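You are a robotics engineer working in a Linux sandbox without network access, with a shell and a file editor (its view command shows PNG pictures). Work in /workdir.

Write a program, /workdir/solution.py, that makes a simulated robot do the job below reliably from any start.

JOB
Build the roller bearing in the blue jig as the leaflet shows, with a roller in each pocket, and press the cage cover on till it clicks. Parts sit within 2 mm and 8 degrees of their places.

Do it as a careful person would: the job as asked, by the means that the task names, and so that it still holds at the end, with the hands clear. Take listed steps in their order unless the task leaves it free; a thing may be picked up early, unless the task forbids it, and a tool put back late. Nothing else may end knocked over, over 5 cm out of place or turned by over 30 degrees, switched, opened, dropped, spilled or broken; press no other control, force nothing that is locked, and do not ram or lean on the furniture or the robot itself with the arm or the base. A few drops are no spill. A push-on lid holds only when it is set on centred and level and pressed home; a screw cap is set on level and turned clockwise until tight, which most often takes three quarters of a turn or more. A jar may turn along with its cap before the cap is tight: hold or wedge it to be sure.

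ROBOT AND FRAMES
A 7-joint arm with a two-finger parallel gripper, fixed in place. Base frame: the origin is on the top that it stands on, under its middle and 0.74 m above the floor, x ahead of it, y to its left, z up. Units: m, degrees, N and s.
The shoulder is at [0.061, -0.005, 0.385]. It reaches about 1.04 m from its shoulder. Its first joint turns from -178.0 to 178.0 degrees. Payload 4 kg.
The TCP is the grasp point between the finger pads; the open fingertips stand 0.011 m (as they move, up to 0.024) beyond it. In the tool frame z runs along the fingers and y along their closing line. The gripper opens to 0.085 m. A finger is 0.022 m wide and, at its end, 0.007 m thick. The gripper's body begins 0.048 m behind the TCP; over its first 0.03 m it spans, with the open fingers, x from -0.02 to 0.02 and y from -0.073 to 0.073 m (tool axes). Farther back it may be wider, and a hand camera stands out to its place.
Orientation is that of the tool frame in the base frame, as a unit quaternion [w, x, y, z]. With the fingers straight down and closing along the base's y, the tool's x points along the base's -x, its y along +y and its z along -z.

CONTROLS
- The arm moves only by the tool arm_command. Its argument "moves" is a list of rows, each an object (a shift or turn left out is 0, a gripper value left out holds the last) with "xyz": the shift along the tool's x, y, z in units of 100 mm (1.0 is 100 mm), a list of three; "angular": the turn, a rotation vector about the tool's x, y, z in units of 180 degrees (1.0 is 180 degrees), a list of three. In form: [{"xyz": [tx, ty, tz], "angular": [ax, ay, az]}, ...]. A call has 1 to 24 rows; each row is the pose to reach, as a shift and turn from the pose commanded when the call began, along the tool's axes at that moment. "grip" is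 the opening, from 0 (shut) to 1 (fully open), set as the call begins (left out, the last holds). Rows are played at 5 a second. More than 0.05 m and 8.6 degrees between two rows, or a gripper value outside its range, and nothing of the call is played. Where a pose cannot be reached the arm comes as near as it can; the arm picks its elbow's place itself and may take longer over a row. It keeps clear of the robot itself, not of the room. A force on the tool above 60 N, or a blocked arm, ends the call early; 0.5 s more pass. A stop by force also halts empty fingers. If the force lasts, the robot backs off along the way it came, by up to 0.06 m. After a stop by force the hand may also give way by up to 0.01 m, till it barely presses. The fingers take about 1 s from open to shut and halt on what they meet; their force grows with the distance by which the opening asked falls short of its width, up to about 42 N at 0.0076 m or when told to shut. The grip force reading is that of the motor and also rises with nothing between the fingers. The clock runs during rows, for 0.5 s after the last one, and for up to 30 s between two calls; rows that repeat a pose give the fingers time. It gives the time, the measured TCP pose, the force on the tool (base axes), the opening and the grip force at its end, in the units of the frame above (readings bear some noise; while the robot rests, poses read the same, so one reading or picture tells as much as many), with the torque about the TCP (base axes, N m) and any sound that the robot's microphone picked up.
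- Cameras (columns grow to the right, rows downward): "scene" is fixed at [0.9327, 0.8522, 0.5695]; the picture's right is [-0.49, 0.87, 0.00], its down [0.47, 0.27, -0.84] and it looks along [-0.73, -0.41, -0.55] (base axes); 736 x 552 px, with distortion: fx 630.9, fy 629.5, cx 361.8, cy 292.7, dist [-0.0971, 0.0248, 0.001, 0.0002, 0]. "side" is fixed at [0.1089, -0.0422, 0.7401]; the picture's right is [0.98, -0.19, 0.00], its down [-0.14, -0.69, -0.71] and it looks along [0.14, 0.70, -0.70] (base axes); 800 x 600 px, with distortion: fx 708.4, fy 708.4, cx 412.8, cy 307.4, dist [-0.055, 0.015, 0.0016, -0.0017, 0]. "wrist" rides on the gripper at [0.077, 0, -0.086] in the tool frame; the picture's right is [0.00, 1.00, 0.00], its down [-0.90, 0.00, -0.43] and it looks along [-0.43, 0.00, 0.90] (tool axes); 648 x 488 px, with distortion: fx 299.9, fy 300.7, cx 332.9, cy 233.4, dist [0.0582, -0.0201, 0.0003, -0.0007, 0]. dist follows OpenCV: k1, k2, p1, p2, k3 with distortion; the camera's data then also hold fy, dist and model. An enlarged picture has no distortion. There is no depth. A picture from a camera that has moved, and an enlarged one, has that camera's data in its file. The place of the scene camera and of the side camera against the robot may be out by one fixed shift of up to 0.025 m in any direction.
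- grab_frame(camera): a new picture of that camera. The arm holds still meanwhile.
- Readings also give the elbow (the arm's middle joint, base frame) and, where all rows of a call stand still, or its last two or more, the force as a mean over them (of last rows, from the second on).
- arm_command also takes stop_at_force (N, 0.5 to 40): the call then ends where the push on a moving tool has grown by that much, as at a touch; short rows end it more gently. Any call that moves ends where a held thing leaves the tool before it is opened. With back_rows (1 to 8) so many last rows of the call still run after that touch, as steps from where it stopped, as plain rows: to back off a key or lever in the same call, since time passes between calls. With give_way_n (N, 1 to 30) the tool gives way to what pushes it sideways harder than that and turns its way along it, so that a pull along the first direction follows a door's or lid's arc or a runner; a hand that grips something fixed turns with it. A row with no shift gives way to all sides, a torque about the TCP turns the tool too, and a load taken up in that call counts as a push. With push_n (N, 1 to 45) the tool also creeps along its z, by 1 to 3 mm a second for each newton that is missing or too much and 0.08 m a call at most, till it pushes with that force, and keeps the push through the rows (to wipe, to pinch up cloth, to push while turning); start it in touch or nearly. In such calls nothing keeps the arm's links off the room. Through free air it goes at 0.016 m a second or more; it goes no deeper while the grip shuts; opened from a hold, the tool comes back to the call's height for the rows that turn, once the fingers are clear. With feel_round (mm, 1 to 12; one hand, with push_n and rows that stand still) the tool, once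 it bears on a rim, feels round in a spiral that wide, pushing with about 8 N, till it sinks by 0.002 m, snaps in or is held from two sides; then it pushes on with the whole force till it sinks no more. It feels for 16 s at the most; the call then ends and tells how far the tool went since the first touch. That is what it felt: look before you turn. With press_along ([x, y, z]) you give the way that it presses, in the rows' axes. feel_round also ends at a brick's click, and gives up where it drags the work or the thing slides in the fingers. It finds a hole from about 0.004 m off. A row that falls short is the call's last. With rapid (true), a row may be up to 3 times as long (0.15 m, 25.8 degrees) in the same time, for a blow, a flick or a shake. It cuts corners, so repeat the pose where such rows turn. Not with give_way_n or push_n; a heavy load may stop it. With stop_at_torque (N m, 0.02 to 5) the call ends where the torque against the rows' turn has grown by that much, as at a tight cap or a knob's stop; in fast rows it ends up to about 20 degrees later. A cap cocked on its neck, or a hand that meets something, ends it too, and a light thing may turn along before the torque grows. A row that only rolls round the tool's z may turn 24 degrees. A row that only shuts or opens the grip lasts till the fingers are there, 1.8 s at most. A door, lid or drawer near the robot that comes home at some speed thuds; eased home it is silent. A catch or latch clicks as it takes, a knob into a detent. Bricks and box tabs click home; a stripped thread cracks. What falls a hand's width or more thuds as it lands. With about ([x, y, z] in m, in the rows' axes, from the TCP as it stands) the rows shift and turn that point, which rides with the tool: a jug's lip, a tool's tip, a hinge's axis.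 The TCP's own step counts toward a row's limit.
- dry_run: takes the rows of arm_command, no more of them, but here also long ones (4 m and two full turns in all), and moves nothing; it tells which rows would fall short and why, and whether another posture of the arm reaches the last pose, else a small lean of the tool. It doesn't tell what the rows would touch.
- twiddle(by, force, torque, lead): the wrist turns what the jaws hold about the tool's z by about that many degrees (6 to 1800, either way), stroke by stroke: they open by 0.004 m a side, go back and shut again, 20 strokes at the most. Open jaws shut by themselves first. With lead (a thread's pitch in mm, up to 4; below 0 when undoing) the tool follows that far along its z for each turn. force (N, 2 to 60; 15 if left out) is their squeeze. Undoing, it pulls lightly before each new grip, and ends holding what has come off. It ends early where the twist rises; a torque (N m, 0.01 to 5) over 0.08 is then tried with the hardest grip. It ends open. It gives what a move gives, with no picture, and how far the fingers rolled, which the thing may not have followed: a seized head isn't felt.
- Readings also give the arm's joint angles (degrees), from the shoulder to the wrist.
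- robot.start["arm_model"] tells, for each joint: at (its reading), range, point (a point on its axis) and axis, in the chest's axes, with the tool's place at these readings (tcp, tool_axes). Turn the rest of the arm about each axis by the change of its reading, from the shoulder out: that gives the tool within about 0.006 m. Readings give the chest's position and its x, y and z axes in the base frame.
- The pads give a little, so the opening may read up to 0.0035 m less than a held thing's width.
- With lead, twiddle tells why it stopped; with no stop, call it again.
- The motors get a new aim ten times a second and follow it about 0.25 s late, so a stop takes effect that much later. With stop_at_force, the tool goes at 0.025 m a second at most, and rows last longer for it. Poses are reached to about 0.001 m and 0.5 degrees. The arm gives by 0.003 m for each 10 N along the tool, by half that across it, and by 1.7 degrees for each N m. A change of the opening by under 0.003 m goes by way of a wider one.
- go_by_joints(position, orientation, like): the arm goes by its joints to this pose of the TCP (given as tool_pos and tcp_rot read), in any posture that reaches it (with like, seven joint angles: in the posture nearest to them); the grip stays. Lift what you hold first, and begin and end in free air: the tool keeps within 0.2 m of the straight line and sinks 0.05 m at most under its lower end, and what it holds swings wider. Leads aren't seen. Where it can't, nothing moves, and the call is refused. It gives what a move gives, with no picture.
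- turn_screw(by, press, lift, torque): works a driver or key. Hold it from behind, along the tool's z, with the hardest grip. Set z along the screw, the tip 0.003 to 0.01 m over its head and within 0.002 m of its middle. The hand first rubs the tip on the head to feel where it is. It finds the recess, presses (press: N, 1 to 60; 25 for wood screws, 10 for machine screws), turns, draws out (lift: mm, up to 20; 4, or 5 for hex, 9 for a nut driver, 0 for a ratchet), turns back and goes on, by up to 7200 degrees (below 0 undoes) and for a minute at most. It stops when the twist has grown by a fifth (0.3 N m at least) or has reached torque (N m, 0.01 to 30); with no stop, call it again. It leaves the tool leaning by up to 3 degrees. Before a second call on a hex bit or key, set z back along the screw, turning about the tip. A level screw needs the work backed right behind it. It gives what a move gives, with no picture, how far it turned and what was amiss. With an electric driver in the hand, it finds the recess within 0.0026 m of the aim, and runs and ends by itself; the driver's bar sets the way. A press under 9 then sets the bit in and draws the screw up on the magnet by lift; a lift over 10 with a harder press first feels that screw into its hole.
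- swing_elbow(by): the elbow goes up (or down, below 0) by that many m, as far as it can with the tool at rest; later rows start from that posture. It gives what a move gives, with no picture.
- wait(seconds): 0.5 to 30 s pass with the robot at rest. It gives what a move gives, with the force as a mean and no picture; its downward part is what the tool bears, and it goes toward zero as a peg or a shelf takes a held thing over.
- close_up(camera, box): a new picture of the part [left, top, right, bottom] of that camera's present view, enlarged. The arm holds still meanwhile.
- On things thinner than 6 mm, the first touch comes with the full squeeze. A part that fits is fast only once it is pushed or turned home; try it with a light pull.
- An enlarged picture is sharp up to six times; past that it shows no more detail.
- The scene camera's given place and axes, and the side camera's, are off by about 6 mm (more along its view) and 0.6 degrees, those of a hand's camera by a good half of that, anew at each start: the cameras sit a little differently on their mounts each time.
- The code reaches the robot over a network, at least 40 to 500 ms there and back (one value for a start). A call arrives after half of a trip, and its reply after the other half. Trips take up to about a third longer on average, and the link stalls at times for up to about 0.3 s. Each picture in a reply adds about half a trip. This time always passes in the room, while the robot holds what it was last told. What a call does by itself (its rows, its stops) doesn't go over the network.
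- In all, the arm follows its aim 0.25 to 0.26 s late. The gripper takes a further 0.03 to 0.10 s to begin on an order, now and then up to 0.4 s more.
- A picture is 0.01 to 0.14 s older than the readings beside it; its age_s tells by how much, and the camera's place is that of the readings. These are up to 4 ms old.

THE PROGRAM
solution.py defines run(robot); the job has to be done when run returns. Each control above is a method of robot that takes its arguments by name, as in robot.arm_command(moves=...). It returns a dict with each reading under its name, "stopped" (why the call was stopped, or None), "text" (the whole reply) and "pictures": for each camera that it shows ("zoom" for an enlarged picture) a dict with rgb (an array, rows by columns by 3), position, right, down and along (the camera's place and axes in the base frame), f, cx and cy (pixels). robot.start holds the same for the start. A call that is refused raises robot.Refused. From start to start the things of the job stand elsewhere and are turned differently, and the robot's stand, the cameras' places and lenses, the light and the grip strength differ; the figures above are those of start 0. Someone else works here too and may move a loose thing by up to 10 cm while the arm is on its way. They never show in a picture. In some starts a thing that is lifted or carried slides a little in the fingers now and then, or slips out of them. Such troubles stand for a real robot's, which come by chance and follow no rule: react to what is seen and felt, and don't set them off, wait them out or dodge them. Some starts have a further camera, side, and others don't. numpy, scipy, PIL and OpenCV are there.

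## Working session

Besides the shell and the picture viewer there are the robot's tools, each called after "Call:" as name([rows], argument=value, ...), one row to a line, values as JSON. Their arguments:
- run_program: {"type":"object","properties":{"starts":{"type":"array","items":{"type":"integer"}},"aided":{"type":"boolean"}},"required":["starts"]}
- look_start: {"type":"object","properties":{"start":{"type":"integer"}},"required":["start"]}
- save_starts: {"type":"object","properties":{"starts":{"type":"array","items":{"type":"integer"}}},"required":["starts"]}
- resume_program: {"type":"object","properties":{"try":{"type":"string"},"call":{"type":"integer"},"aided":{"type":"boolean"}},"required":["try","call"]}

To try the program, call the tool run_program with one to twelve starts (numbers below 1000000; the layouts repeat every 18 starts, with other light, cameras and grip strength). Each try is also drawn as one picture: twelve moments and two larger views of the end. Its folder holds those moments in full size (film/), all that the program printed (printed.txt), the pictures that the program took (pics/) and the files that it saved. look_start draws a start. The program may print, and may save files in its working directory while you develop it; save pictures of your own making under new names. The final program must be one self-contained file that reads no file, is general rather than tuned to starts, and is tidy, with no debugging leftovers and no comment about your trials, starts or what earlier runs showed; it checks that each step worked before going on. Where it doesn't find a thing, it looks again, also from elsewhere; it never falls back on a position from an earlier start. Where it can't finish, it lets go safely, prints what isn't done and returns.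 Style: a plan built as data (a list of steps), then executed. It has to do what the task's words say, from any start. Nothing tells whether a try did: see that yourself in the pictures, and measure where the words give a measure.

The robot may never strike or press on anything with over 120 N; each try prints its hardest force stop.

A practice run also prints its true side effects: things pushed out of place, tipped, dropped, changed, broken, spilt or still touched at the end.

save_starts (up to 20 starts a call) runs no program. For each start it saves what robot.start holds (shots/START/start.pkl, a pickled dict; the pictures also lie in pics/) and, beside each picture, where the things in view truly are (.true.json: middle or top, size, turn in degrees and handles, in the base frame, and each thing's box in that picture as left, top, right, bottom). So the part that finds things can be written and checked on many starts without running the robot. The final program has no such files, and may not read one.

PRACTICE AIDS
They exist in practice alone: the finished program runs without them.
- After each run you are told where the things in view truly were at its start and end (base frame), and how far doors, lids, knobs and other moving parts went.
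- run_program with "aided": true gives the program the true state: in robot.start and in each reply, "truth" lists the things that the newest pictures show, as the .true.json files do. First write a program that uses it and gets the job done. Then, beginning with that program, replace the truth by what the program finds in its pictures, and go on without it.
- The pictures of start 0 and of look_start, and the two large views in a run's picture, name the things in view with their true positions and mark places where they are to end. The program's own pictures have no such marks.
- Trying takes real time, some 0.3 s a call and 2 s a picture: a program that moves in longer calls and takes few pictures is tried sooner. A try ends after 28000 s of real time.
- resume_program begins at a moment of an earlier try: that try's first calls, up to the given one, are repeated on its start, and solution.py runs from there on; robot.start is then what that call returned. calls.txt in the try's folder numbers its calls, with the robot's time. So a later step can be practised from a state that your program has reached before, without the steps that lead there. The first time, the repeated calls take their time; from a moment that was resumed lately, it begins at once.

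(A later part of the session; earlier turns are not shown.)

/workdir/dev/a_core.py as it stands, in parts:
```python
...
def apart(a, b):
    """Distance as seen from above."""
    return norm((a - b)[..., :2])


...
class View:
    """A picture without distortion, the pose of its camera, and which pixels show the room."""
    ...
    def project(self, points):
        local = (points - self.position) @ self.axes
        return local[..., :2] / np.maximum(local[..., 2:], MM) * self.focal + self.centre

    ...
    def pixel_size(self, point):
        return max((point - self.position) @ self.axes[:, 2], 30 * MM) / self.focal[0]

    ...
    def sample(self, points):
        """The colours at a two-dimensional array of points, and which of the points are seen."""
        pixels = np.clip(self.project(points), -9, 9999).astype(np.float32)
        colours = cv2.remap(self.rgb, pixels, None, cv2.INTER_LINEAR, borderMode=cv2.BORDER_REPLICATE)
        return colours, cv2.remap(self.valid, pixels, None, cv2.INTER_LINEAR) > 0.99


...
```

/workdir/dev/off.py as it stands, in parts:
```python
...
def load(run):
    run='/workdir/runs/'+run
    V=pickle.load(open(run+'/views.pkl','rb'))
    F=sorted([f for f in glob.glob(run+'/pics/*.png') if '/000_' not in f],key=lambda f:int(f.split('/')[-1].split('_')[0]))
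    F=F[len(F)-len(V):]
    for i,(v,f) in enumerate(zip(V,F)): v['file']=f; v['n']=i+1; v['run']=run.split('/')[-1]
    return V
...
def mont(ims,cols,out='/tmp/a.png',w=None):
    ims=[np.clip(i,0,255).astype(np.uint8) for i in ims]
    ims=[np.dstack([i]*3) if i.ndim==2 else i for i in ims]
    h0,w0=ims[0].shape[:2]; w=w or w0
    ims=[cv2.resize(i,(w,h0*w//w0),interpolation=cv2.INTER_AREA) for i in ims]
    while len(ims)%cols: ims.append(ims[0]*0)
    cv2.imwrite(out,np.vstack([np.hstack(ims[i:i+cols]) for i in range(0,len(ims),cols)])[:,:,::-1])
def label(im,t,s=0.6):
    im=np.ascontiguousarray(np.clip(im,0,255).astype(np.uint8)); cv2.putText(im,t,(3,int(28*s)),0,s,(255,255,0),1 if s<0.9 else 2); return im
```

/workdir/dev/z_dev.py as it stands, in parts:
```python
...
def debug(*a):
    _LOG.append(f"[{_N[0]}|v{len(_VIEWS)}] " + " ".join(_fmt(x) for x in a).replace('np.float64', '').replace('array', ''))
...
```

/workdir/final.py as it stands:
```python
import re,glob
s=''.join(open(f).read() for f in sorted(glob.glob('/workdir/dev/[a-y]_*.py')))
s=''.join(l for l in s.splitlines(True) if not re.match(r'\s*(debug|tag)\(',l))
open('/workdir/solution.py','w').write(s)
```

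```bash
cd /workdir && python3 - <<'E'
import glob,re
for f in sorted(glob.glob('runs/025_*/debug.txt')):
    D={}
    for l in open(f):
        m=re.match(r'\[.*?\] (examined|last look|in grip|held|inspect) .*<(\w+).* m (-?[\d.]+)',l)
        if m: D.setdefault(m[1],[]).append((float(m[3]),m[2][:2]))
    print(f[9:17],{k:sorted(v)[:2] for k,v in D.items()}, sum('felt round' in l for l in open(f)))
E
grep -B7 -A6 TROUBLE runs/025_start323/debug.txt | cut -c1-200 | grep -v -E "sighted|board"; grep -h -E "pressed" runs/025_*/debug.txt | cut -c1-160
```

```text
start322 {'examined': [(0.82, 'ca'), (0.93, 'ro')], 'last look': [(0.7, 'ca'), (0.81, 'ro')], 'in grip': [(0.92, 'ca'), (0.93, 'ou')], 'held': [(0.79, 'ca'), (0.84, 'ou')], 'inspect': [(0.25, 'in'), (0.97, 'ca')]} 0
start323 {'examined': [(0.93, 'ou'), (0.95, 'ro')], 'last look': [(0.88, 'ca'), (0.95, 'ro')], 'in grip': [(0.85, 'ou'), (0.93, 'ro')], 'held': [(0.87, 'ou'), (0.93, 'ca')], 'inspect': [(0.68, 'ro'), (0.69, 'ro')]} 1
start327 {'examined': [(0.9, 'ca'), (0.94, 'in')], 'last look': [(0.04, 'ca'), (0.91, 'in')], 'in grip': [(0.9, 'in'), (0.92, 'ou')], 'held': [(0.94, 'ou'), (0.95, 'ca')], 'inspect': [(0.98, 'ca'), (0.98, 'ca')]} 0
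start342 {'examined': [(0.85, 'ca'), (0.92, 'ro')], 'last look': [(0.78, 'ca'), (0.88, 'ro')], 'in grip': [(0.89, 'ca'), (0.91, 'ou')], 'held': [(0.74, 'ca'), (0.87, 'in')], 'inspect': [(0.96, 'ro'), (0.97, 'ro')]} 1
start351 {'examined': [(0.88, 'ca'), (0.88, 'ca')], 'last look': [(0.94, 'ca'), (0.98, 'ca')], 'in grip': [(0.87, 'ca'), (0.9, 'ou')], 'held': [(0.83, 'ou'), (0.85, 'in')], 'inspect': [(0.92, 'ca'), (0.94, 'ca')]} 0
start372 {'examined': [(0.8, 'ro'), (0.92, 'ca')], 'last look': [(0.84, 'ro'), (0.93, 'ca')], 'in grip': [(0.52, 'ro'), (0.85, 'in')], 'held': [(0.88, 'ou'), (0.91, 'in')], 'inspect': [(0.31, 'ca'), (0.91, 'ro')]} 0
start393 {'examined': [(0.8, 'ca'), (0.95, 'ro')], 'last look': [(0.8, 'ca'), (0.97, 'in')], 'in grip': [(0.88, 'ca'), (0.89, 'ou')], 'held': [(0.85, 'ca'), (0.89, 'ou')], 'inspect': [(0.96, 'ca'), (0.96, 'ro')]} 0
start397 {'examined': [(0.92, 'ca'), (0.96, 'ca')], 'last look': [(0.97, 'ca'), (0.98, 'ca')], 'in grip': [(0.88, 'ro'), (0.91, 'ro')], 'held': [(0.9, 'in'), (0.91, 'ro')], 'inspect': [(0.96, 'ro'), (0.98, 'ca')]} 1
[538|v101] inspect <roller [ 430.45 -213.76   32.76] tilt 2.2 m 0.98> [-0.92  1.04 -1.24] -0.97
[538|v101] STEP set the inner ring between the rollers 0
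[544|v103] level [0] <inner ring [ 172.77 -350.03   15.83] tilt 0.0 m 1.00>
[544|v103] examined <inner ring [ 172.77 -350.03   15.83] tilt 0.0 m 1.00>
[545|v103] chosen 0.02 Grip(cost=(0.0), width=0.037200000000000004, yaw=(4.974188368183838), tilt=(0.0), low=(0.0075), ahead=(-0.010999993699999999))
[548|v104] last look <inner ring [ 172.48 -349.84   15.96] tilt 0.0 m 1.00>
[553|v104] gripped 29.20 0.10 [ 0.72 -1.06 -0.69] [-1.24  0.28 30.24] [0.7, 1.4, -0.3]
[553|v104] TROUBLE the fingers missed the inner ring 
[553|v104] STEP set the inner ring between the rollers 1
[614|v122] level [0] <inner ring [ 224.3  -297.08   16.37] tilt 0.0 m 1.00>
[614|v122] examined <inner ring [ 224.3  -297.08   16.37] tilt 0.0 m 1.00>
[615|v122] chosen 0.00 Grip(cost=(0.0), width=0.037200000000000004, yaw=(5.235987755982988), tilt=(0.0), low=(0.0075), ahead=(-0.010999993699999999))
[774|v155] pressed 15 0.10 ['snap']
[702|v134] pressed 15 0.40 ['snap']
[690|v134] pressed 15 0.00 ['snap']
[659|v120] pressed 15 -0.20 ['snap']
[611|v115] pressed 15 0.10 ['snap']
[698|v135] pressed 15 0.30 ['snap']
[684|v125] pressed 15 0.10 ['snap']
[644|v120] pressed 15 0.20 ['snap']
```

```bash
cd /workdir && grep -n -E "^(CERTAIN|RECOGNISED)" dev/*.py; grep -E "calib|inspect|felt|lowered" runs/025_start323/debug.txt | cut -c1-150; for s in 342 397; do grep -B5 -A4 "felt round" runs/025_start$s/debug.txt | cut -c1-190; done
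```

```text
dev/b_parts.py:44:RECOGNISED = 0.45    # the least match of a part that is really there
dev/b_parts.py:45:CERTAIN = 0.5        # the same among the many edges in the jig
[34|v10] calib 29 [-0.2   5.05 -0.79] [-0.13 -0.22 -0.39] 0.16 [ 449.74 -232.99    4.  ] -179.73
[115|v31] lowered [-0.02 -0.41  0.65] [-0.2, -0.9, -2.5] 0.00
[125|v33] inspect <outer ring [ 450.29 -233.72   33.22] tilt 0.1 m 1.00> [ 0.55 -0.73 -0.78] -0.68
[153|v38] lowered [-0.39  0.09  0.57] [-0.3, 0.1, -1.4] 10.06
[163|v40] inspect <cage [ 450.36 -233.8    31.44] tilt 0.1 yaw 0.2 m 0.97> [ 0.62 -0.8  31.44]
[163|v40] inspect <cage [ 450.36 -233.8    31.44] tilt 0.1 yaw 0.2 m 0.97> [ 0.62 -0.8  -0.56] -0.53
[196|v45] lowered [ 0.52 -0.58  0.19] [-0.1, 0.2, 0.1] 12.25
[207|v47] inspect <cage [ 449.23 -233.05   30.85] tilt 0.2 yaw 44.4 m 0.99> [-0.51 -0.05 30.85]
[207|v47] inspect <roller [ 422.04 -232.57   32.91] tilt 5.9 m 0.77> [-1.85  0.55 -1.09] -0.42
[241|v52] lowered [ 0.61 -0.36  1.08] [1.3, 1.0, -0.2] 12.53
[251|v54] inspect <cage [ 449.8  -233.39   31.45] tilt 0.1 yaw 0.5 m 0.97> [ 0.07 -0.4  31.45]
[251|v54] inspect <roller [ 430.84 -252.24   33.15] tilt 2.1 m 0.99> [-0.7  -0.88 -0.85] -0.61
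[286|v59] lowered [-0.39 -0.98  1.55] [0.6, 0.0, 0.0] 12.70
[297|v61] inspect <cage [ 449.32 -232.77   31.16] tilt 0.2 yaw 1.3 m 0.98> [-0.41  0.23 31.16]
[297|v61] inspect <roller [ 449.82 -258.93   33.06] tilt 1.4 m 0.89> [-0.04 -0.09 -0.94] -0.77
[330|v66] lowered [-0.8   0.03  5.  ] [0.1, -0.4, -1.2] 11.45
[331|v66] felt round [-0.9   0.83 -2.6 ] [-5.2, -7.7, 10.5]
[342|v68] inspect <cage [ 449.98 -232.53   31.26] tilt 1.5 yaw 1.5 m 0.93> [ 0.24  0.46 31.26]
[342|v68] inspect <roller [ 468.58 -249.63   33.7 ] tilt 3.1 m 0.68> [ 0.48  1.56 -0.3 ] 0.07
[375|v73] lowered [ 0.6  -0.68  0.4 ] [-1.4, -1.1, -0.7] 11.52
[386|v75] inspect <cage [ 449.38 -232.93   31.27] tilt 0.4 yaw 0.4 m 1.00> [-0.36  0.06 31.27]
[386|v75] inspect <roller [ 476.09 -232.73   33.13] tilt 3.2 m 0.69> [ 0.51  0.14 -0.87] -0.50
[419|v80] lowered [ 1.29  0.55 -0.88] [1.3, 0.0, -0.2] 12.56
[430|v82] inspect <cage [ 449.45 -232.81   31.26] tilt 0.4 yaw 0.3 m 0.99> [-0.29  0.18 31.26]
[430|v82] inspect <roller [ 467.67 -214.04   33.1 ] tilt 2.6 m 1.00> [-0.26  0.59 -0.9 ] -0.59
[462|v87] lowered [ 0.1  -0.39  0.35] [0.8, 0.1, 0.3] 13.93
[472|v89] inspect <cage [ 450.22 -233.07   31.8 ] tilt 0.1 yaw 0.0 m 0.97> [ 0.49 -0.07 31.8 ]
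[472|v89] inspect <roller [ 450.12 -207.17   33.77] tilt 1.8 m 1.00> [ 0.51 -0.02 -0.23] -0.02
[528|v99] lowered [ 0.2  -0.38 -0.62] [0.5, -0.3, -0.1] 11.36
[538|v101] inspect <cage [ 449.64 -232.78   30.97] tilt 0.4 yaw 0.2 m 0.98> [-0.09  0.22 30.97]
[538|v101] inspect <roller [ 430.45 -213.76   32.76] tilt 2.2 m 0.98> [-0.92  1.04 -1.24] -0.97
[641|v125] lowered [-0.18  0.08 -1.84] [1.7, -1.7, -1.9] 4.19
[652|v127] inspect <inner ring [ 449.52 -233.11   35.53] tilt 0.5 m 1.00> [-0.21 -0.12 -0.97] -0.82
[687|v132] lowered [0.22 0.17 0.58] [-0.8, 0.6, -1.0] 8.31
[697|v134] inspect <cage cover [ 450.16 -233.39   47.83] tilt 0.3 m 0.99> [ 0.42 -0.4   0.83] 0.99
[578|v111] held 37.30 [ 0.3   0.2  31.12] [ 0.01  0.05 -0.03] <inner ring [199.28 505.47  79.25] tilt 0.6 m 0.87>
[588|v111] over [-0.24  0.49 -0.05]
[589|v111]   reply: ['stopped in row 6: the force on the tool '] [0.2002, 0.5072, 0.0887] [-0.5, -0.2, -1.1]
[589|v111] lowered [ 0.46  0.29 15.17] [-0.5, -0.2, -1.1] 3.87
[590|v111]   reply: ['the tool went since the first touch: [0.0, -0.0005, -0.0001]'] [0.2, 0.5063, 0.067] [0.9, 2.8, 5.6]
[590|v111] felt round [ 0.26 -0.61 -6.53] [0.9, 2.8, 5.6]
[591|v111] down [ 0.26 -0.81 -6.03] [1.1, 2.8, 1.5]
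[600|v113] inspect <inner ring [199.83 507.18  35.59] tilt 0.1 m 1.00> [-0.    0.03 -0.91] -0.89
[600|v113] STEP lay the cover on the cage 0
[607|v115] level [0] <cage cover [450.1  733.84  16.69] tilt 0.0 m 0.85>
[303|v64] held 13.90 [-0.14  0.07 26.25] [ 0.01 -0.01  0.05] <roller [ 398.7  -208.71   72.7 ] tilt 0.1 m 1.00>
[313|v64] over [-0.05  0.61 -0.2 ]
[314|v64]   reply: ['stopped in row 5: the force on the tool '] [0.3986, -0.2087, 0.0785] [0.1, -0.5, 0.0]
[314|v64] lowered [-0.15  0.31  3.58] [0.1, -0.5, 0.0] 12.72
[315|v64]   reply: ['the tool went since the first touch: [-0.0019, 0.0005, 0.0001]'] [0.3968, -0.2079, 0.0721] [3.5, 2.2, 6.4]
[315|v64] felt round [-1.95  1.11 -2.82] [3.5, 2.2, 6.4]
[317|v64]   reply: ['stopped in row 2: the force on the tool '] [0.3967, -0.2087, 0.0723] [-1.5, 1.5, 1.1]
[317|v64] down [-3.27  0.16 -2.12] [-1.5, 1.5, 1.1]
[326|v66] inspect <cage [ 400.11 -183.39   31.48] tilt 0.2 yaw 38.9 m 0.99> [ 0.22 -0.5  31.48]
[326|v66] inspect <roller [ 396.97 -208.83   33.21] tilt 2.1 m 1.00> [-2.88 -0.08 -0.79] -0.53
```

```bash
cd /workdir && python3 final.py && python3 -B -c "import solution; print([s.name for s in solution.PLAN][:4])" && wc -l solution.py && md5sum solution.py && awk 'length>120' solution.py | wc -l; grep -n -E "debug|tag\(|truth|pickle|open\(" solution.py; python3 -m pyflakes solution.py 2>&1 | head; cp solution.py dev/final_026.txt; diff dev/final_018.txt solution.py | grep '^>' | grep -E '#|"""'
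```

```text
['bring the hand over the work', 'find the jig', 'find the parts', 'set the outer ring in the jig']
1608 solution.py
f3e54513ff4236cc807baec433b41e6d  solution.py
0
1031:            if self.is_new(part) and self.is_open(part.centre):
1041:    def is_open(self, point):
python3.13: No module named pyflakes
>         self.balance = np.ones(3, np.float32)   # gains that take out its colour cast
>     """Places at which to look for the jig, the likeliest first; they keep to the middle of the workplace."""
>     # The scene camera is aimed at the middle of the work, which the upright leaflet lifts over the bench.
>     """The pixel at the middle of a bolt head or the peg: a round patch near the point that is not blue."""
>     # Glare pales the paint, so ever stricter tests are tried, and at last one for the dark of a bolt.
>     """Those of the jig's marks that the view shows, each with its pixel."""
>     """Corrects the camera's mount and colours by the jig's five marks; returns the jig."""
>     # The steel peg shows what grey looks like; its darker views are free of glare.
>         """Comes towards the work. The hand may begin close to a wall or the leaflet, so it hardly turns as yet."""
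>         """A blue plate that shows the jig's peg and bolts. A place that was of no use is not looked from again."""
```

Call:
run_program(starts=[1008,1009,1010,1011,1012,1013,1014,1015,1016,1017], aided=false)

```text
start 1008: the program ran to its end; ended at 820 s after 673 calls; force stops 0; side effects: none; picture: runs/026_start1008/film.png
truly, at the start (base frame, m): outer ring middle [0.136, 0.333, 0.014], turned -136.0 degrees; brass cage middle [0.046, 0.544, 0.012], turned 118.0 degrees; steel roller middle [0.092, 0.458, 0.01], turned -121.0 degrees; steel roller middle [0.176, 0.393, 0.01], turned 24.0 degrees; steel roller middle [0.226, 0.642, 0.01], turned -65.0 degrees; steel roller middle [0.198, 0.692, 0.01], turned -75.0 degrees; steel roller middle [0.447, 0.564, 0.01], turned 104.0 degrees; steel roller middle [0.416, 0.65, 0.01], turned 90.0 degrees; steel roller middle [0.195, 0.626, 0.007], turned -85.0 degrees; steel roller middle [0.401, 0.798, 0.01], turned 90.0 degrees; inner ring middle [0.007, 0.384, 0.017], turned 150.0 degrees; bronze cage cover middle [0.45, 0.734, 0.017], turned 81.0 degrees
truly, at the end (base frame, m): outer ring middle [0.2, 0.507, 0.034], turned -151.0 degrees; brass cage middle [0.2, 0.507, 0.032], turned 136.0 degrees; steel roller middle [0.218, 0.489, 0.034], turned -82.0 degrees; steel roller middle [0.181, 0.489, 0.034], turned -15.0 degrees; steel roller middle [0.218, 0.526, 0.034], turned -104.0 degrees; steel roller middle [0.2, 0.481, 0.034], turned -68.0 degrees; steel roller middle [0.181, 0.525, 0.034], turned -94.0 degrees; steel roller middle [0.174, 0.507, 0.034], turned 26.0 degrees; steel roller middle [0.199, 0.533, 0.034], turned -74.0 degrees; steel roller middle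 [0.226, 0.507, 0.034], turned 31.0 degrees; inner ring middle [0.2, 0.507, 0.037], turned 112.0 degrees; bronze cage cover middle [0.2, 0.507, 0.047], turned 60.0 degrees; drilled beech board middle [0.383, 0.555, 0.008], turned 71.0 degrees; leaflet middle [-0.08, 0.705, 0.133], turned 58.0 degrees; ribbed beech block middle [0.45, 0.734, 0.007], turned 81.0 degrees
The bearing is built.

start 1009: the program ran to its end; ended at 862 s after 670 calls; force stops 0; side effects: none; picture: runs/026_start1009/film.png
truly, at the start (base frame, m): outer ring middle [0.362, -0.042, 0.014], turned 50.0 degrees; brass cage middle [0.115, -0.231, 0.012], turned 0.0 degrees; steel roller middle [0.3, -0.267, 0.01], turned 74.0 degrees; steel roller middle [0.446, -0.225, 0.018], turned -124.0 degrees; steel roller middle [0.363, -0.14, 0.018], turned -21.0 degrees; steel roller middle [0.512, -0.252, 0.01], turned -155.0 degrees; steel roller middle [0.26, -0.173, 0.01], turned 61.0 degrees; steel roller middle [0.271, -0.21, 0.01], turned 29.0 degrees; steel roller middle [0.834, -0.226, 0.01], turned 25.0 degrees; steel roller middle [0.587, -0.099, 0.01], turned 20.0 degrees; inner ring middle [0.368, -0.32, 0.017], turned -148.0 degrees; bronze cage cover middle [0.77, -0.182, 0.017], turned 1.0 degrees; leaflet middle [0.46, 0.162, 0.133], turned -9.0 degrees; small orange bin middle [0.84, 0.232, 0.05], turned 4.0 degrees
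truly, at the end (base frame, m): outer ring middle [0.4, -0.183, 0.034], turned 29.0 degrees; brass cage middle [0.401, -0.183, 0.032], turned 45.0 degrees; steel roller middle [0.427, -0.183, 0.034], turned 129.0 degrees; steel roller middle [0.382, -0.202, 0.034], turned -35.0 degrees; steel roller middle [0.419, -0.202, 0.034], turned -9.0 degrees; steel roller middle [0.375, -0.183, 0.034], turned -173.0 degrees; steel roller middle [0.401, -0.157, 0.034], turned 14.0 degrees; steel roller middle [0.419, -0.165, 0.034], turned 128.0 degrees; steel roller middle [0.382, -0.165, 0.034], turned -14.0 degrees; steel roller middle [0.401, -0.209, 0.034], turned -56.0 degrees; inner ring middle [0.401, -0.183, 0.037], turned -134.0 degrees; bronze cage cover middle [0.401, -0.183, 0.047], turned 46.0 degrees; drilled beech board middle [0.61, -0.188, 0.008], turned 0.0 degrees; leaflet middle [0.46, 0.162, 0.133], turned -9.0 degrees; ribbed beech block middle [0.77, -0.182, 0.007], turned 1.0 degrees
The bearing is built.

start 1010: the program ran to its end; ended at 907 s after 657 calls; force stops 0; side effects: none; picture: runs/026_start1010/film.png
truly, at the start (base frame, m): outer ring middle [0.627, 0.338, 0.014], turned 70.0 degrees; brass cage middle [0.335, 0.101, 0.012], turned -57.0 degrees; steel roller middle [0.448, 0.251, 0.018], turned -108.0 degrees; steel roller middle [0.473, 0.335, 0.01], turned 77.0 degrees; steel roller middle [0.474, 0.166, 0.018], turned -107.0 degrees; steel roller middle [0.512, 0.31, 0.01], turned 124.0 degrees; steel roller middle [0.443, 0.32, 0.01], turned -76.0 degrees; steel roller middle [0.411, 0.36, 0.01], turned -128.0 degrees; steel roller middle [0.663, 0.121, 0.01], turned 102.0 degrees; steel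 roller middle [0.611, 0.137, 0.01], turned 38.0 degrees; inner ring middle [0.375, 0.267, 0.017], turned 13.0 degrees; bronze cage cover middle [0.883, 0.156, 0.017], turned -16.0 degrees; leaflet middle [0.451, 0.516, 0.133], turned -1.0 degrees; bronze guide bush middle [0.087, 0.242, 0.013], turned 0.0 degrees; bronze guide bush middle [0.025, 0.242, 0.013], turned 0.0 degrees; black press shank middle [-0.061, 0.267, 0.046], turned 0.0 degrees
truly, at the end (base frame, m): outer ring middle [0.5, 0.217, 0.034], turned 69.0 degrees; brass cage middle [0.5, 0.217, 0.032], turned -46.0 degrees; steel roller middle [0.526, 0.217, 0.034], turned -81.0 degrees; steel roller middle [0.519, 0.236, 0.034], turned 74.0 degrees; steel roller middle [0.518, 0.199, 0.034], turned 145.0 degrees; steel roller middle [0.5, 0.191, 0.034], turned 168.0 degrees; steel roller middle [0.501, 0.243, 0.034], turned -29.0 degrees; steel roller middle [0.482, 0.236, 0.034], turned 145.0 degrees; steel roller middle [0.482, 0.199, 0.034], turned 121.0 degrees; steel roller middle [0.474, 0.218, 0.034], turned 26.0 degrees; inner ring middle [0.5, 0.217, 0.037], turned 2.0 degrees; bronze cage cover middle [0.5, 0.217, 0.047], turned 30.0 degrees; drilled beech board middle [0.71, 0.212, 0.008], turned 0.0 degrees; leaflet middle [0.451, 0.516, 0.133], turned -1.0 degrees
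set the outer ring in the jig: the outer ring is no longer where it was
The bearing is built.

start 1011: the program ran to its end; ended at 799 s after 493 calls; force stops 0; side effects: none; picture: runs/026_start1011/film.png
truly, at the start (base frame, m): outer ring middle [0.168, -0.326, 0.014], turned -104.0 degrees; brass cage middle [0.305, -0.363, 0.012], turned -115.0 degrees; steel roller middle [0.628, -0.328, 0.01], turned -96.0 degrees; steel roller middle [0.571, -0.164, 0.01], turned -97.0 degrees; steel roller middle [0.48, -0.186, 0.01], turned 9.0 degrees; steel roller middle [0.29, -0.211, 0.018], turned 67.0 degrees; steel roller middle [0.427, -0.356, 0.01], turned -26.0 degrees; steel roller middle [0.586, -0.105, 0.01], turned -25.0 degrees; steel roller middle [0.779, -0.222, 0.01], turned -83.0 degrees; steel roller middle [0.434, -0.288, 0.01], turned -156.0 degrees; inner ring middle [0.208, -0.076, 0.017], turned 29.0 degrees; bronze cage cover middle [0.727, -0.175, 0.017], turned -2.0 degrees; round die insert middle [-0.07, -0.278, 0.007], turned 0.0 degrees
truly, at the end (base frame, m): outer ring middle [0.35, -0.233, 0.034], turned -66.0 degrees; brass cage middle [0.349, -0.297, 0.031], turned -130.0 degrees; steel roller middle [0.628, -0.328, 0.01], turned -96.0 degrees; steel roller middle [0.571, -0.164, 0.01], turned -97.0 degrees; steel roller middle [0.48, -0.186, 0.01], turned 9.0 degrees; steel roller middle [0.29, -0.211, 0.018], turned 67.0 degrees; steel roller middle [0.427, -0.356, 0.01], turned -26.0 degrees; steel roller middle [0.586, -0.105, 0.01], turned -25.0 degrees; steel roller middle [0.779, -0.222, 0.01], turned -83.0 degrees; steel roller middle [0.434, -0.288, 0.01], turned -156.0 degrees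; inner ring middle [0.208, -0.076, 0.017], turned 29.0 degrees; bronze cage cover middle [0.727, -0.175, 0.017], turned -2.0 degrees; drilled beech board middle [0.562, -0.25, 0.008], turned -4.0 degrees; leaflet middle [0.348, 0.134, 0.133], turned 11.0 degrees
set the cage in the outer ring: the cage has left the fingers
set the cage in the outer ring: no cage was found
set the cage in the outer ring: no cage was found
set the cage in the outer ring: no cage was found
set the cage in the outer ring: no cage was found
set the cage in the outer ring: no cage was found
Not done: set the cage in the outer ring; put a roller in pocket 1; put a roller in pocket 2; put a roller in pocket 3; put a roller in pocket 4; put a roller in pocket 5; put a roller in pocket 6; put a roller in pocket 7; put a roller in pocket 8; set the inner ring between the rollers; lay the cover on the cage; press the cover on till it clicks

start 1012: the program ran to its end; ended at 876 s after 633 calls; force stops 0; side effects: none; picture: runs/026_start1012/film.png
truly, at the start (base frame, m): outer ring middle [0.578, -0.376, 0.014], turned 159.0 degrees; brass cage middle [0.372, -0.371, 0.012], turned -62.0 degrees; steel roller middle [0.454, -0.352, 0.01], turned 116.0 degrees; steel roller middle [0.395, -0.207, 0.018], turned -108.0 degrees; steel roller middle [0.531, -0.134, 0.01], turned -77.0 degrees; steel roller middle [0.602, -0.145, 0.01], turned 173.0 degrees; steel roller middle [0.745, -0.159, 0.01], turned -102.0 degrees; steel roller middle [0.662, -0.335, 0.01], turned 158.0 degrees; steel roller middle [0.879, -0.222, 0.01], turned 165.0 degrees; steel roller middle [0.826, -0.165, 0.01], turned 2.0 degrees; inner ring middle [0.428, -0.119, 0.017], turned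 -68.0 degrees; bronze cage cover middle [0.839, -0.34, 0.017], turned -30.0 degrees; round die insert middle [0.03, -0.278, 0.007], turned 0.0 degrees; bronze guide bush middle [0.037, -0.208, 0.013], turned 0.0 degrees; round die insert middle [-0.025, -0.278, 0.007], turned 0.0 degrees; bronze guide bush middle [-0.025, -0.208, 0.013], turned 0.0 degrees
truly, at the end (base frame, m): outer ring middle [0.45, -0.233, 0.034], turned 167.0 degrees; brass cage middle [0.45, -0.233, 0.032], turned -45.0 degrees; steel roller middle [0.468, -0.252, 0.034], turned 104.0 degrees; steel roller middle [0.476, -0.233, 0.034], turned -81.0 degrees; steel roller middle [0.432, -0.252, 0.034], turned -10.0 degrees; steel roller middle [0.424, -0.233, 0.034], turned -168.0 degrees; steel roller middle [0.468, -0.215, 0.034], turned -37.0 degrees; steel roller middle [0.45, -0.259, 0.034], turned 101.0 degrees; steel roller middle [0.431, -0.214, 0.034], turned 139.0 degrees; steel roller middle [0.45, -0.207, 0.034], turned -74.0 degrees; inner ring middle [0.45, -0.233, 0.037], turned -83.0 degrees; bronze cage cover middle [0.45, -0.233, 0.047], turned -30.0 degrees; drilled beech board middle [0.66, -0.238, 0.008], turned 0.0 degrees; leaflet middle [0.444, 0.073, 0.133], turned 11.0 degrees
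The bearing is built.

start 1013: the program ran to its end; ended at 1566 s after 1108 calls; force stops 0; side effects: none; picture: runs/026_start1013/film.png
truly, at the start (base frame, m): outer ring middle [0.378, 0.315, 0.014], turned 174.0 degrees; brass cage middle [0.413, 0.097, 0.012], turned 131.0 degrees; steel roller middle [0.703, 0.126, 0.01], turned 151.0 degrees; steel roller middle [0.723, 0.313, 0.01], turned 133.0 degrees; steel roller middle [0.595, 0.225, 0.01], turned 15.0 degrees; steel roller middle [0.693, 0.275, 0.01], turned 113.0 degrees; steel roller middle [0.571, 0.148, 0.01], turned -7.0 degrees; steel roller middle [0.948, 0.142, 0.01], turned -139.0 degrees; steel roller middle [0.905, 0.275, 0.01], turned -88.0 degrees; steel roller middle [0.552, 0.243, 0.018], turned -178.0 degrees; inner ring middle [0.39, 0.201, 0.017], turned -150.0 degrees; bronze cage cover middle [0.817, 0.084, 0.017], turned -20.0 degrees; drilled beech board middle [0.71, 0.212, 0.008], turned 0.0 degrees; ribbed beech block middle [0.817, 0.084, 0.007], turned -20.0 degrees
truly, at the end (base frame, m): outer ring middle [0.5, 0.217, 0.034], turned 160.0 degrees; brass cage middle [0.5, 0.217, 0.032], turned -180.0 degrees; steel roller middle [0.518, 0.199, 0.034], turned 97.0 degrees; steel roller middle [0.518, 0.235, 0.034], turned 151.0 degrees; steel roller middle [0.475, 0.217, 0.034], turned -15.0 degrees; steel roller middle [0.5, 0.191, 0.034], turned 115.0 degrees; steel roller middle [0.526, 0.217, 0.034], turned -13.0 degrees; steel roller middle [0.482, 0.235, 0.034], turned 167.0 degrees; steel roller middle [0.5, 0.243, 0.034], turned -10.0 degrees; steel roller middle [0.482, 0.199, 0.034], turned -170.0 degrees; inner ring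 middle [0.413, 0.349, 0.019], turned -94.0 degrees; bronze cage cover middle [0.817, 0.084, 0.017], turned -20.0 degrees; leaflet middle [0.564, 0.485, 0.133], turned 3.0 degrees; drilled beech board middle [0.71, 0.212, 0.008], turned 0.0 degrees; bronze guide bush middle [0.087, 0.242, 0.013], turned 0.0 degrees; round die insert middle [0.08, 0.172, 0.007], turned 0.0 degrees
set the outer ring in the jig: stopped in row 5: the held thing left the tool
put a roller in pocket 2: the roller is no longer where it was
set the inner ring between the rollers: stopped in row 4: the held thing left the tool
set the inner ring between the rollers: the hand cannot get at the inner ring
set the inner ring between the rollers: the hand cannot get at the inner ring
set the inner ring between the rollers: the hand cannot get at the inner ring
set the inner ring between the rollers: the hand cannot get at the inner ring
set the inner ring between the rollers: the hand cannot get at the inner ring
Not done: set the inner ring between the rollers; lay the cover on the cage; press the cover on till it clicks

start 1014: the program ran to its end; ended at 945 s after 780 calls; force stops 0; side effects: none; picture: runs/026_start1014/film.png
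truly, at the start (base frame, m): outer ring middle [0.253, -0.351, 0.014], turned 177.0 degrees; brass cage middle [0.155, -0.147, 0.012], turned -4.0 degrees; steel roller middle [0.223, -0.107, 0.01], turned -157.0 degrees; steel roller middle [0.31, -0.282, 0.01], turned 102.0 degrees; steel roller middle [0.528, -0.276, 0.01], turned -9.0 degrees; steel roller middle [0.594, -0.304, 0.01], turned 171.0 degrees; steel roller middle [0.33, -0.054, 0.01], turned 58.0 degrees; steel roller middle [0.293, -0.114, 0.007], turned -23.0 degrees; steel roller middle [0.507, -0.008, 0.007], turned 156.0 degrees; steel roller middle [0.435, -0.122, 0.01], turned 72.0 degrees; inner ring middle [0.186, -0.216, 0.017], turned 79.0 degrees; bronze cage cover middle [0.756, -0.181, 0.017], turned -36.0 degrees; drilled beech board middle [0.545, -0.083, 0.008], turned -2.0 degrees
truly, at the end (base frame, m): outer ring middle [0.35, -0.183, 0.034], turned -153.0 degrees; brass cage middle [0.35, -0.183, 0.032], turned -1.0 degrees; steel roller middle [0.331, -0.164, 0.034], turned -169.0 degrees; steel roller middle [0.368, -0.165, 0.034], turned -171.0 degrees; steel roller middle [0.376, -0.183, 0.034], turned 20.0 degrees; steel roller middle [0.35, -0.157, 0.034], turned 97.0 degrees; steel roller middle [0.349, -0.209, 0.034], turned -29.0 degrees; steel roller middle [0.368, -0.202, 0.034], turned 168.0 degrees; steel roller middle [0.331, -0.201, 0.034], turned 169.0 degrees; steel roller middle [0.323, -0.183, 0.034], turned 80.0 degrees; inner ring middle [0.35, -0.183, 0.037], turned 108.0 degrees; bronze cage cover middle [0.35, -0.183, 0.047], turned -102.0 degrees; drilled beech board middle [0.545, -0.083, 0.008], turned -2.0 degrees; leaflet middle [0.416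, 0.122, 0.133], turned -7.0 degrees
The bearing is built.

start 1015: the program ran to its end; ended at 742 s after 632 calls; force stops 0; side effects: none; picture: runs/026_start1015/film.png
truly, at the start (base frame, m): outer ring middle [0.368, -0.091, 0.014], turned -142.0 degrees; brass cage middle [0.209, -0.221, 0.012], turned -66.0 degrees; steel roller middle [0.643, -0.109, 0.01], turned 19.0 degrees; steel roller middle [0.564, -0.347, 0.01], turned 3.0 degrees; steel roller middle [0.558, -0.311, 0.01], turned 128.0 degrees; steel roller middle [0.622, -0.15, 0.01], turned 97.0 degrees; steel roller middle [0.455, -0.165, 0.01], turned 173.0 degrees; steel roller middle [0.624, -0.341, 0.01], turned -30.0 degrees; steel roller middle [0.531, -0.113, 0.01], turned 148.0 degrees; steel roller middle [0.792, -0.144, 0.01], turned 20.0 degrees; inner ring middle [0.3, -0.255, 0.017], turned -146.0 degrees; bronze cage cover middle [0.849, -0.304, 0.017], turned 30.0 degrees
truly, at the end (base frame, m): outer ring middle [0.45, -0.233, 0.034], turned -157.0 degrees; brass cage middle [0.45, -0.233, 0.032], turned -45.0 degrees; steel roller middle [0.45, -0.207, 0.034], turned -59.0 degrees; steel roller middle [0.45, -0.259, 0.034], turned -55.0 degrees; steel roller middle [0.424, -0.233, 0.034], turned 158.0 degrees; steel roller middle [0.432, -0.252, 0.034], turned 156.0 degrees; steel roller middle [0.468, -0.252, 0.034], turned -140.0 degrees; steel roller middle [0.469, -0.214, 0.034], turned 44.0 degrees; steel roller middle [0.476, -0.233, 0.034], turned 170.0 degrees; steel roller middle [0.432, -0.215, 0.034], turned -9.0 degrees; inner ring middle [0.45, -0.233, 0.037], turned -133.0 degrees; bronze cage cover middle [0.45, -0.233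, 0.047], turned 16.0 degrees; drilled beech board middle [0.66, -0.238, 0.008], turned 0.0 degrees; leaflet middle [0.488, 0.123, 0.133], turned 13.0 degrees
The bearing is built.

start 1016: the program ran to its end; ended at 748 s after 670 calls; force stops 0; side effects: none; picture: runs/026_start1016/film.png
truly, at the start (base frame, m): outer ring middle [0.471, 0.345, 0.014], turned -50.0 degrees; brass cage middle [0.28, 0.364, 0.012], turned 167.0 degrees; steel roller middle [0.584, 0.306, 0.01], turned 91.0 degrees; steel roller middle [0.701, 0.24, 0.01], turned 66.0 degrees; steel roller middle [0.835, 0.256, 0.01], turned -71.0 degrees; steel roller middle [0.626, 0.095, 0.01], turned 101.0 degrees; steel roller middle [0.372, 0.147, 0.007], turned 177.0 degrees; steel roller middle [0.673, 0.286, 0.01], turned -5.0 degrees; steel roller middle [0.711, 0.303, 0.01], turned 33.0 degrees; steel roller middle [0.491, 0.165, 0.01], turned 11.0 degrees; inner ring middle [0.285, 0.204, 0.017], turned -151.0 degrees; bronze cage cover middle [0.798, 0.13, 0.017], turned -18.0 degrees; drilled beech board middle [0.6, 0.202, 0.008], turned -3.0 degrees
truly, at the end (base frame, m): outer ring middle [0.4, 0.217, 0.034], turned -57.0 degrees; brass cage middle [0.4, 0.217, 0.032], turned 135.0 degrees; steel roller middle [0.381, 0.199, 0.034], turned 101.0 degrees; steel roller middle [0.419, 0.235, 0.034], turned 103.0 degrees; steel roller middle [0.382, 0.235, 0.034], turned -127.0 degrees; steel roller middle [0.418, 0.198, 0.034], turned 52.0 degrees; steel roller middle [0.4, 0.191, 0.034], turned -144.0 degrees; steel roller middle [0.426, 0.217, 0.034], turned -38.0 degrees; steel roller middle [0.4, 0.243, 0.034], turned 101.0 degrees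; steel roller middle [0.374, 0.217, 0.034], turned -8.0 degrees; inner ring middle [0.4, 0.217, 0.037], turned -165.0 degrees; bronze cage cover middle [0.4, 0.217, 0.047], turned -48.0 degrees; drilled beech board middle [0.6, 0.202, 0.008], turned -3.0 degrees; leaflet middle [0.364, 0.552, 0.133], turned -9.0 degrees
The bearing is built.

start 1017: the program ran to its end; ended at 963 s after 624 calls; force stops 0; side effects: none; picture: runs/026_start1017/film.png
truly, at the start (base frame, m): outer ring middle [0.289, -0.406, 0.014], turned 123.0 degrees; brass cage middle [0.264, -0.029, 0.012], turned -139.0 degrees; steel roller middle [0.439, -0.199, 0.01], turned -25.0 degrees; steel roller middle [0.616, -0.301, 0.01], turned 149.0 degrees; steel roller middle [0.373, -0.258, 0.01], turned 133.0 degrees; steel roller middle [0.671, -0.139, 0.01], turned -172.0 degrees; steel roller middle [0.354, -0.104, 0.01], turned -91.0 degrees; steel roller middle [0.556, -0.317, 0.01], turned 153.0 degrees; steel roller middle [0.759, -0.121, 0.01], turned -91.0 degrees; steel roller middle [0.485, -0.042, 0.01], turned -175.0 degrees; inner ring middle [0.275, -0.301, 0.017], turned 161.0 degrees; bronze cage cover middle [0.745, -0.288, 0.017], turned -8.0 degrees; drilled beech board middle [0.564, -0.159, 0.008], turned -5.0 degrees; ribbed beech block middle [0.745, -0.288, 0.007], turned -8.0 degrees
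truly, at the end (base frame, m): outer ring middle [0.35, -0.183, 0.034], turned 153.0 degrees; brass cage middle [0.35, -0.183, 0.032], turned -180.0 degrees; steel roller middle [0.376, -0.183, 0.034], turned 14.0 degrees; steel roller middle [0.332, -0.201, 0.034], turned -139.0 degrees; steel roller middle [0.368, -0.164, 0.034], turned -144.0 degrees; steel roller middle [0.35, -0.209, 0.034], turned 96.0 degrees; steel roller middle [0.35, -0.157, 0.034], turned -167.0 degrees; steel roller middle [0.323, -0.183, 0.034], turned -169.0 degrees; steel roller middle [0.368, -0.201, 0.034], turned -118.0 degrees; steel roller middle [0.331, -0.165, 0.034], turned 144.0 degrees; inner ring middle [0.35, -0.183, 0.037], turned -178.0 degrees; bronze cage cover middle [0.35, -0.183, 0.047], turned 44.0 degrees; drilled beech board middle [0.564, -0.159, 0.008], turned -5.0 degrees; leaflet middle [0.364, 0.156, 0.133], turned 1.0 degrees
The bearing is built.
```

```bash
cd /workdir/dev && cat > near.py <<'E'
from off import *
import json
def vw(f):
    p=json.load(open(f[:-4]+'.json')); p['rgb']=cv2.imread(f)[:,:,::-1].copy(); return View(p)
def near(run,pt,first=0):
    out=[]
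    for f in sorted(glob.glob(f'../runs/{run}/pics/*.json'),key=lambda f:int(f.split('/')[-1].split('_')[0])):
        n=int(f.split('/')[-1].split('_')[0])
        if n<first or n==0: continue
        v=vw(f[:-5]+'.png')
        if v.sample(np.array(pt)[None,None])[1].all(): out.append((n,f,v))
    return out
def crop(v,pt,r=0.07):
    c=v.project(np.array(pt)); k=r/v.pixel_size(np.array(pt))
    M=np.array([[200/k,0,200-c[0]*200/k],[0,200/k,200-c[1]*200/k]]); return cv2.warpAffine(v.rgb,M,(400,400))
if __name__=='__main__':
    I=[]
    for run,pt,first in (('026_start1011',[0.349,-0.297,0.031],330),('026_start1013',[0.413,0.349,0.019],1100)):
        N=near(run,pt,first); Z_=[x for x in N if x[2].focal[0]>400]; W=[x for x in N if x[2].focal[0]<=400]
        print(len(Z_),len(W),[x[0] for x in Z_])
        W.sort(key=lambda x:apart(x[2].position,np.array(pt)))
        I+=[label(crop(v,pt,0.07 if '11' in run else 0.11),str(n)) for n,f,v in (Z_[:2]+W[::3])[:4]]
    mont(I,4)
E
python3 near.py
```

```text
15 37 [378, 381, 384, 387, 390, 449, 452, 455, 458, 461, 523, 526, 529, 532, 535]
2 10 [1164, 1167]
```

View /tmp/a.png

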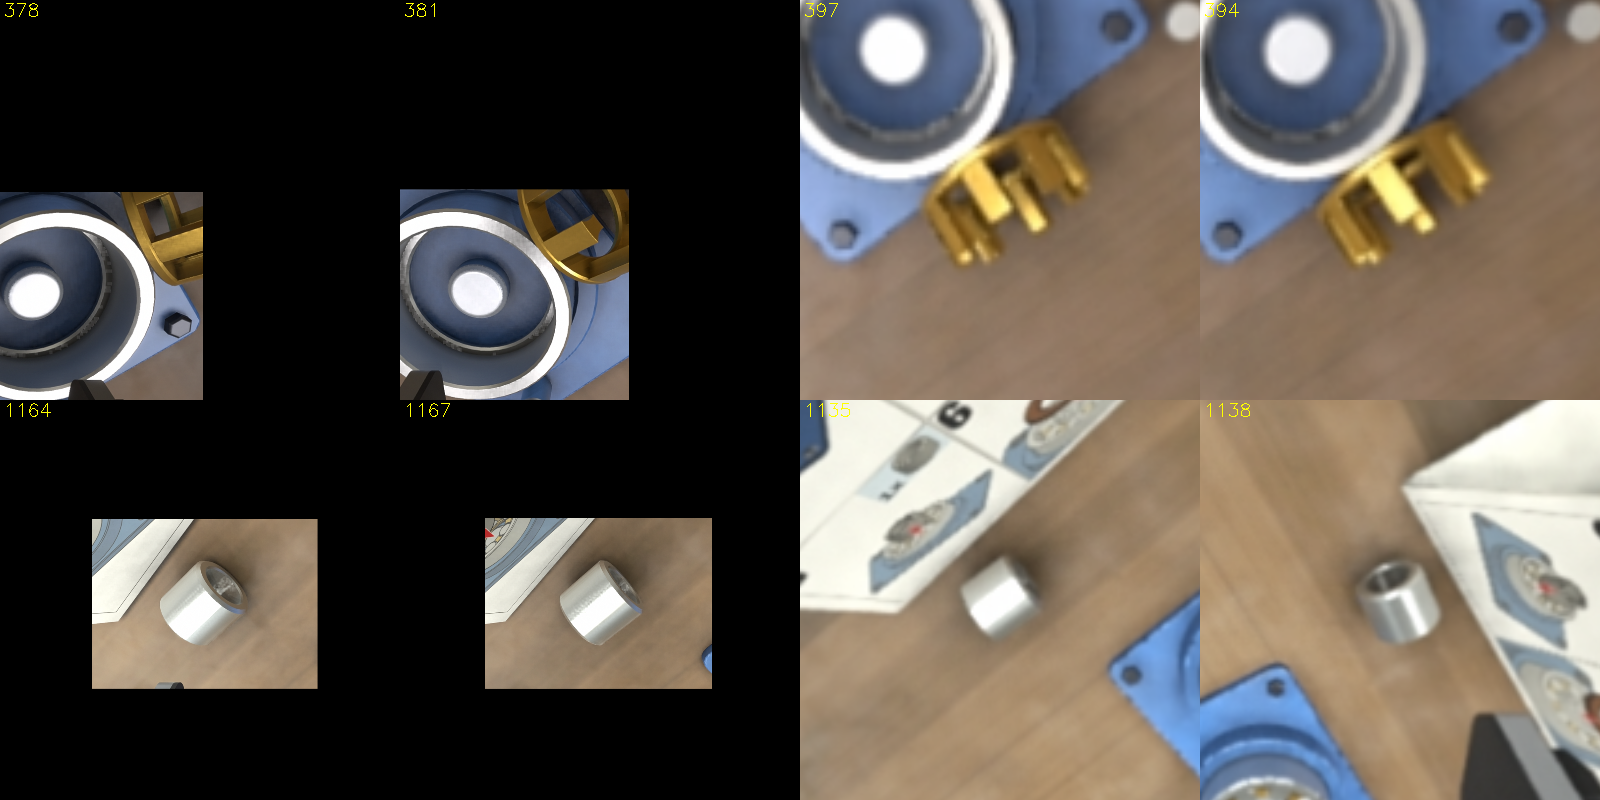

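```bash
cd /workdir/dev && sed -n 1,148p b_parts.py
```

```text
# ---------------------------------------------------------------- the parts and how they look

@dataclass(frozen=True)
class Kind:
    name: str
    radius: float
    height: float
    face: tuple = ()         # inner and outer radius of a round part's flat top
    seat: float = 0.0        # height of its foot in the finished bearing
    bite: float = 0.0        # how far down from its top the fingers hold it
    sink: float = 0.0        # how far it may sink into its seat after the fingers let go
    tint: tuple = (1, 0, 0)  # mix of log red, green and blue in which its top stands out
    back: tuple = ()         # the radii of its flat underside, if it has a wrong way up
    sides: tuple = ()        # length and width of a rectangular thing


OUTER_RING = Kind("outer ring", 39.8 * MM, 28 * MM, face=(34.1 * MM, 38.85 * MM), back=(30.4 * MM, 38.85 * MM),
                  seat=20 * MM, bite=16 * MM, sink=0.5 * MM, tint=(0, 0.3, 0.7))
CAGE = Kind("cage", 29.1 * MM, 24 * MM, face=(22.45 * MM, 29.1 * MM), back=(20.1 * MM, 28.6 * MM),
            seat=20 * MM, bite=7 * MM, sink=13 * MM, tint=(0.3, 1.2, -1.2))
ROLLER = Kind("roller", 7 * MM, 20 * MM, face=(0, 6.08 * MM),
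              seat=24 * MM, bite=8 * MM, sink=15 * MM, tint=(0.2, 0.3, 0.5))
INNER_RING = Kind("inner ring", 18.6 * MM, 33 * MM, face=(13.4 * MM, 16.85 * MM),
                  seat=20 * MM, bite=9 * MM, sink=8 * MM, tint=(0, 0.3, 0.7))
COVER = Kind("cage cover", 29.1 * MM, 6 * MM, face=(20.15 * MM, 28.65 * MM),
             seat=44 * MM, bite=8.5 * MM, sink=12 * MM, tint=(3.5, -3, 0))
JIG = Kind("jig", 90 * MM, 8 * MM, sides=(146 * MM, 106 * MM))
BOARD = Kind("drilled board", 102 * MM, 16 * MM, sides=(179 * MM, 95 * MM))
BLOCK = Kind("ribbed block", 50 * MM, 6 * MM, sides=(80 * MM, 60 * MM))
RIB = Kind("rib of the block", 31 * MM, 14 * MM, sides=(8 * MM, 60 * MM))
NEST = Kind("nest of the jig", 50 * MM, 25 * MM)
BOLT = Kind("bolt of the jig", 6.5 * MM, 13 * MM)
POCKETS = 8
POCKET_ANGLE = 2 * np.pi / POCKETS
PITCH_RADIUS = 25.85 * MM
POCKET_RADIUS = 7.3 * MM
POCKET_HALF_MOUTH = 13.7 * DEG
CHAMFER = 0.9 * MM
# How far a pose may be off along (mm) and about (degrees) three axes.
RESTING = (2, 2, 0.2, 0, 0, 5)
GRIPPED = (0.4, 0.4, 1.5, 2, 2, 2)
FREE = (3, 3, 3, 6, 6, 6)
RECOGNISED = 0.45    # the least match of a part that is really there
CERTAIN = 0.5        # the same among the many edges in the jig


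@dataclass(eq=False)
class Part:
    """A part's middle and axes; its own z runs along its axis."""
    kind: Kind
    centre: np.ndarray
    axes: np.ndarray
    match: float = 0.0

    @property
    def axis(self):
        return self.axes[:, 2]

    @property
    def lying(self):
        return abs(self.axis[2]) < 0.7

    @property
    def inverted(self):
        return bool(self.kind.back) and self.axis[2] <= -0.7

    @property
    def foot(self):
        return self.centre - self.axis * self.kind.height / 2

    @property
    def half_height(self):
        return abs(self.axis[2]) * self.kind.height / 2 + norm(self.axis[:2]) * self.kind.radius

    def place(self, points):
        """Takes points measured from its foot, along its axes, to the base frame."""
        return self.foot + points @ self.axes.T

    def beside(self, points):
        """How far the points are from its outline, seen from above; below zero inside."""
        if self.kind.sides:
            return (np.abs((points - self.centre) @ self.axes[:, :2]) - np.array(self.kind.sides) / 2).max(-1)
        return apart(points, self.centre) - (self.kind.height * 0.6 if self.lying else self.kind.radius)

    def carried(self, position, axes):
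        """Takes it from the frame of this pose to the base frame."""
        return replace(self, centre=position + axes @ self.centre, axes=axes @ self.axes)

    def relative_to(self, position, axes):
        return self.carried(-position @ axes, axes.T)


def standing(kind, foot, yaw=0.0):
    return Part(kind, foot + kind.height / 2 * Z, turn(yaw * Z))


def tipped(kind, ground, yaw, tilt, spin=0.0):
    """A part whose middle is over the ground point, with its top tipped towards yaw."""
    part = Part(kind, ground, turn(yaw * Z) @ turn(tilt * Y) @ turn(spin * Z))
    return replace(part, centre=ground + part.half_height * Z)


def spokes(count):
    return heading(np.arange(count) * 2 * np.pi / count)


def pocket_offset(kind, pocket):
    """Where the part belongs, measured from the bearing's axis."""
    return PITCH_RADIUS * (kind is ROLLER) * heading(pocket * POCKET_ANGLE)


def on_prong(points):
    """Which points, in the cage's frame, lie well between its pockets."""
    return apart(points[:, None], PITCH_RADIUS * spokes(POCKETS)).min(1) > POCKET_RADIUS + 0.5 * MM


def face_edges(kind, back=False):
    """Points, outward normals and tangents along the edges of the flat top or underside, in the part's frame."""
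    if kind.sides:
        normals = np.repeat(spokes(4), 40, axis=0)
        tangents = np.cross(Z, normals)
        along = np.tile(np.linspace(-0.95, 0.95, 40), 4)[:, None]
        return (normals + along * tangents + Z) * [*kind.sides, kind.height] / 2, normals, tangents
    inner, outer = kind.back if back and kind.back else kind.face
    out = spokes(48 if kind is ROLLER else 192 if kind is CAGE else 96)
    points, normals = out * outer, out
    if inner:
        points, normals = np.vstack([points, out * inner]), np.vstack([out, -out])
    if kind is CAGE and not back:
        solid = on_prong(points)
        walls = (PITCH_RADIUS * spokes(POCKETS)[:, None] + POCKET_RADIUS * spokes(48)).reshape(-1, 3)
        within = (norm(walls) > inner + 0.5 * MM) & (norm(walls) < outer - 0.5 * MM)
        points = np.vstack([points[solid], walls[within]])
        normals = np.vstack([normals[solid], -np.tile(spokes(48), (POCKETS, 1))[within]])
    return points + kind.height / (-2 if back else 2) * Z, normals, np.cross(Z, normals)


def mantle_edges(kind, eye):
    """The same round the piece of the part's mantle that is seen from the eye."""
    half = kind.height / 2 - CHAMFER * (kind is not CAGE)
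    spread = np.arccos(min(kind.radius / norm(eye[:2]), 1))
    line = np.linspace(-half + 4 * MM * (kind is CAGE), half, 20)[:, None] * Z
    edges = []
    for end in (-1, 1):
        arc = heading(bearing_of(eye) + spread * np.linspace(-0.9, 0.9, 60 if kind is CAGE else 20))
        sides = normals = [heading(bearing_of(eye) + end * spread)]
        if kind is CAGE:
```

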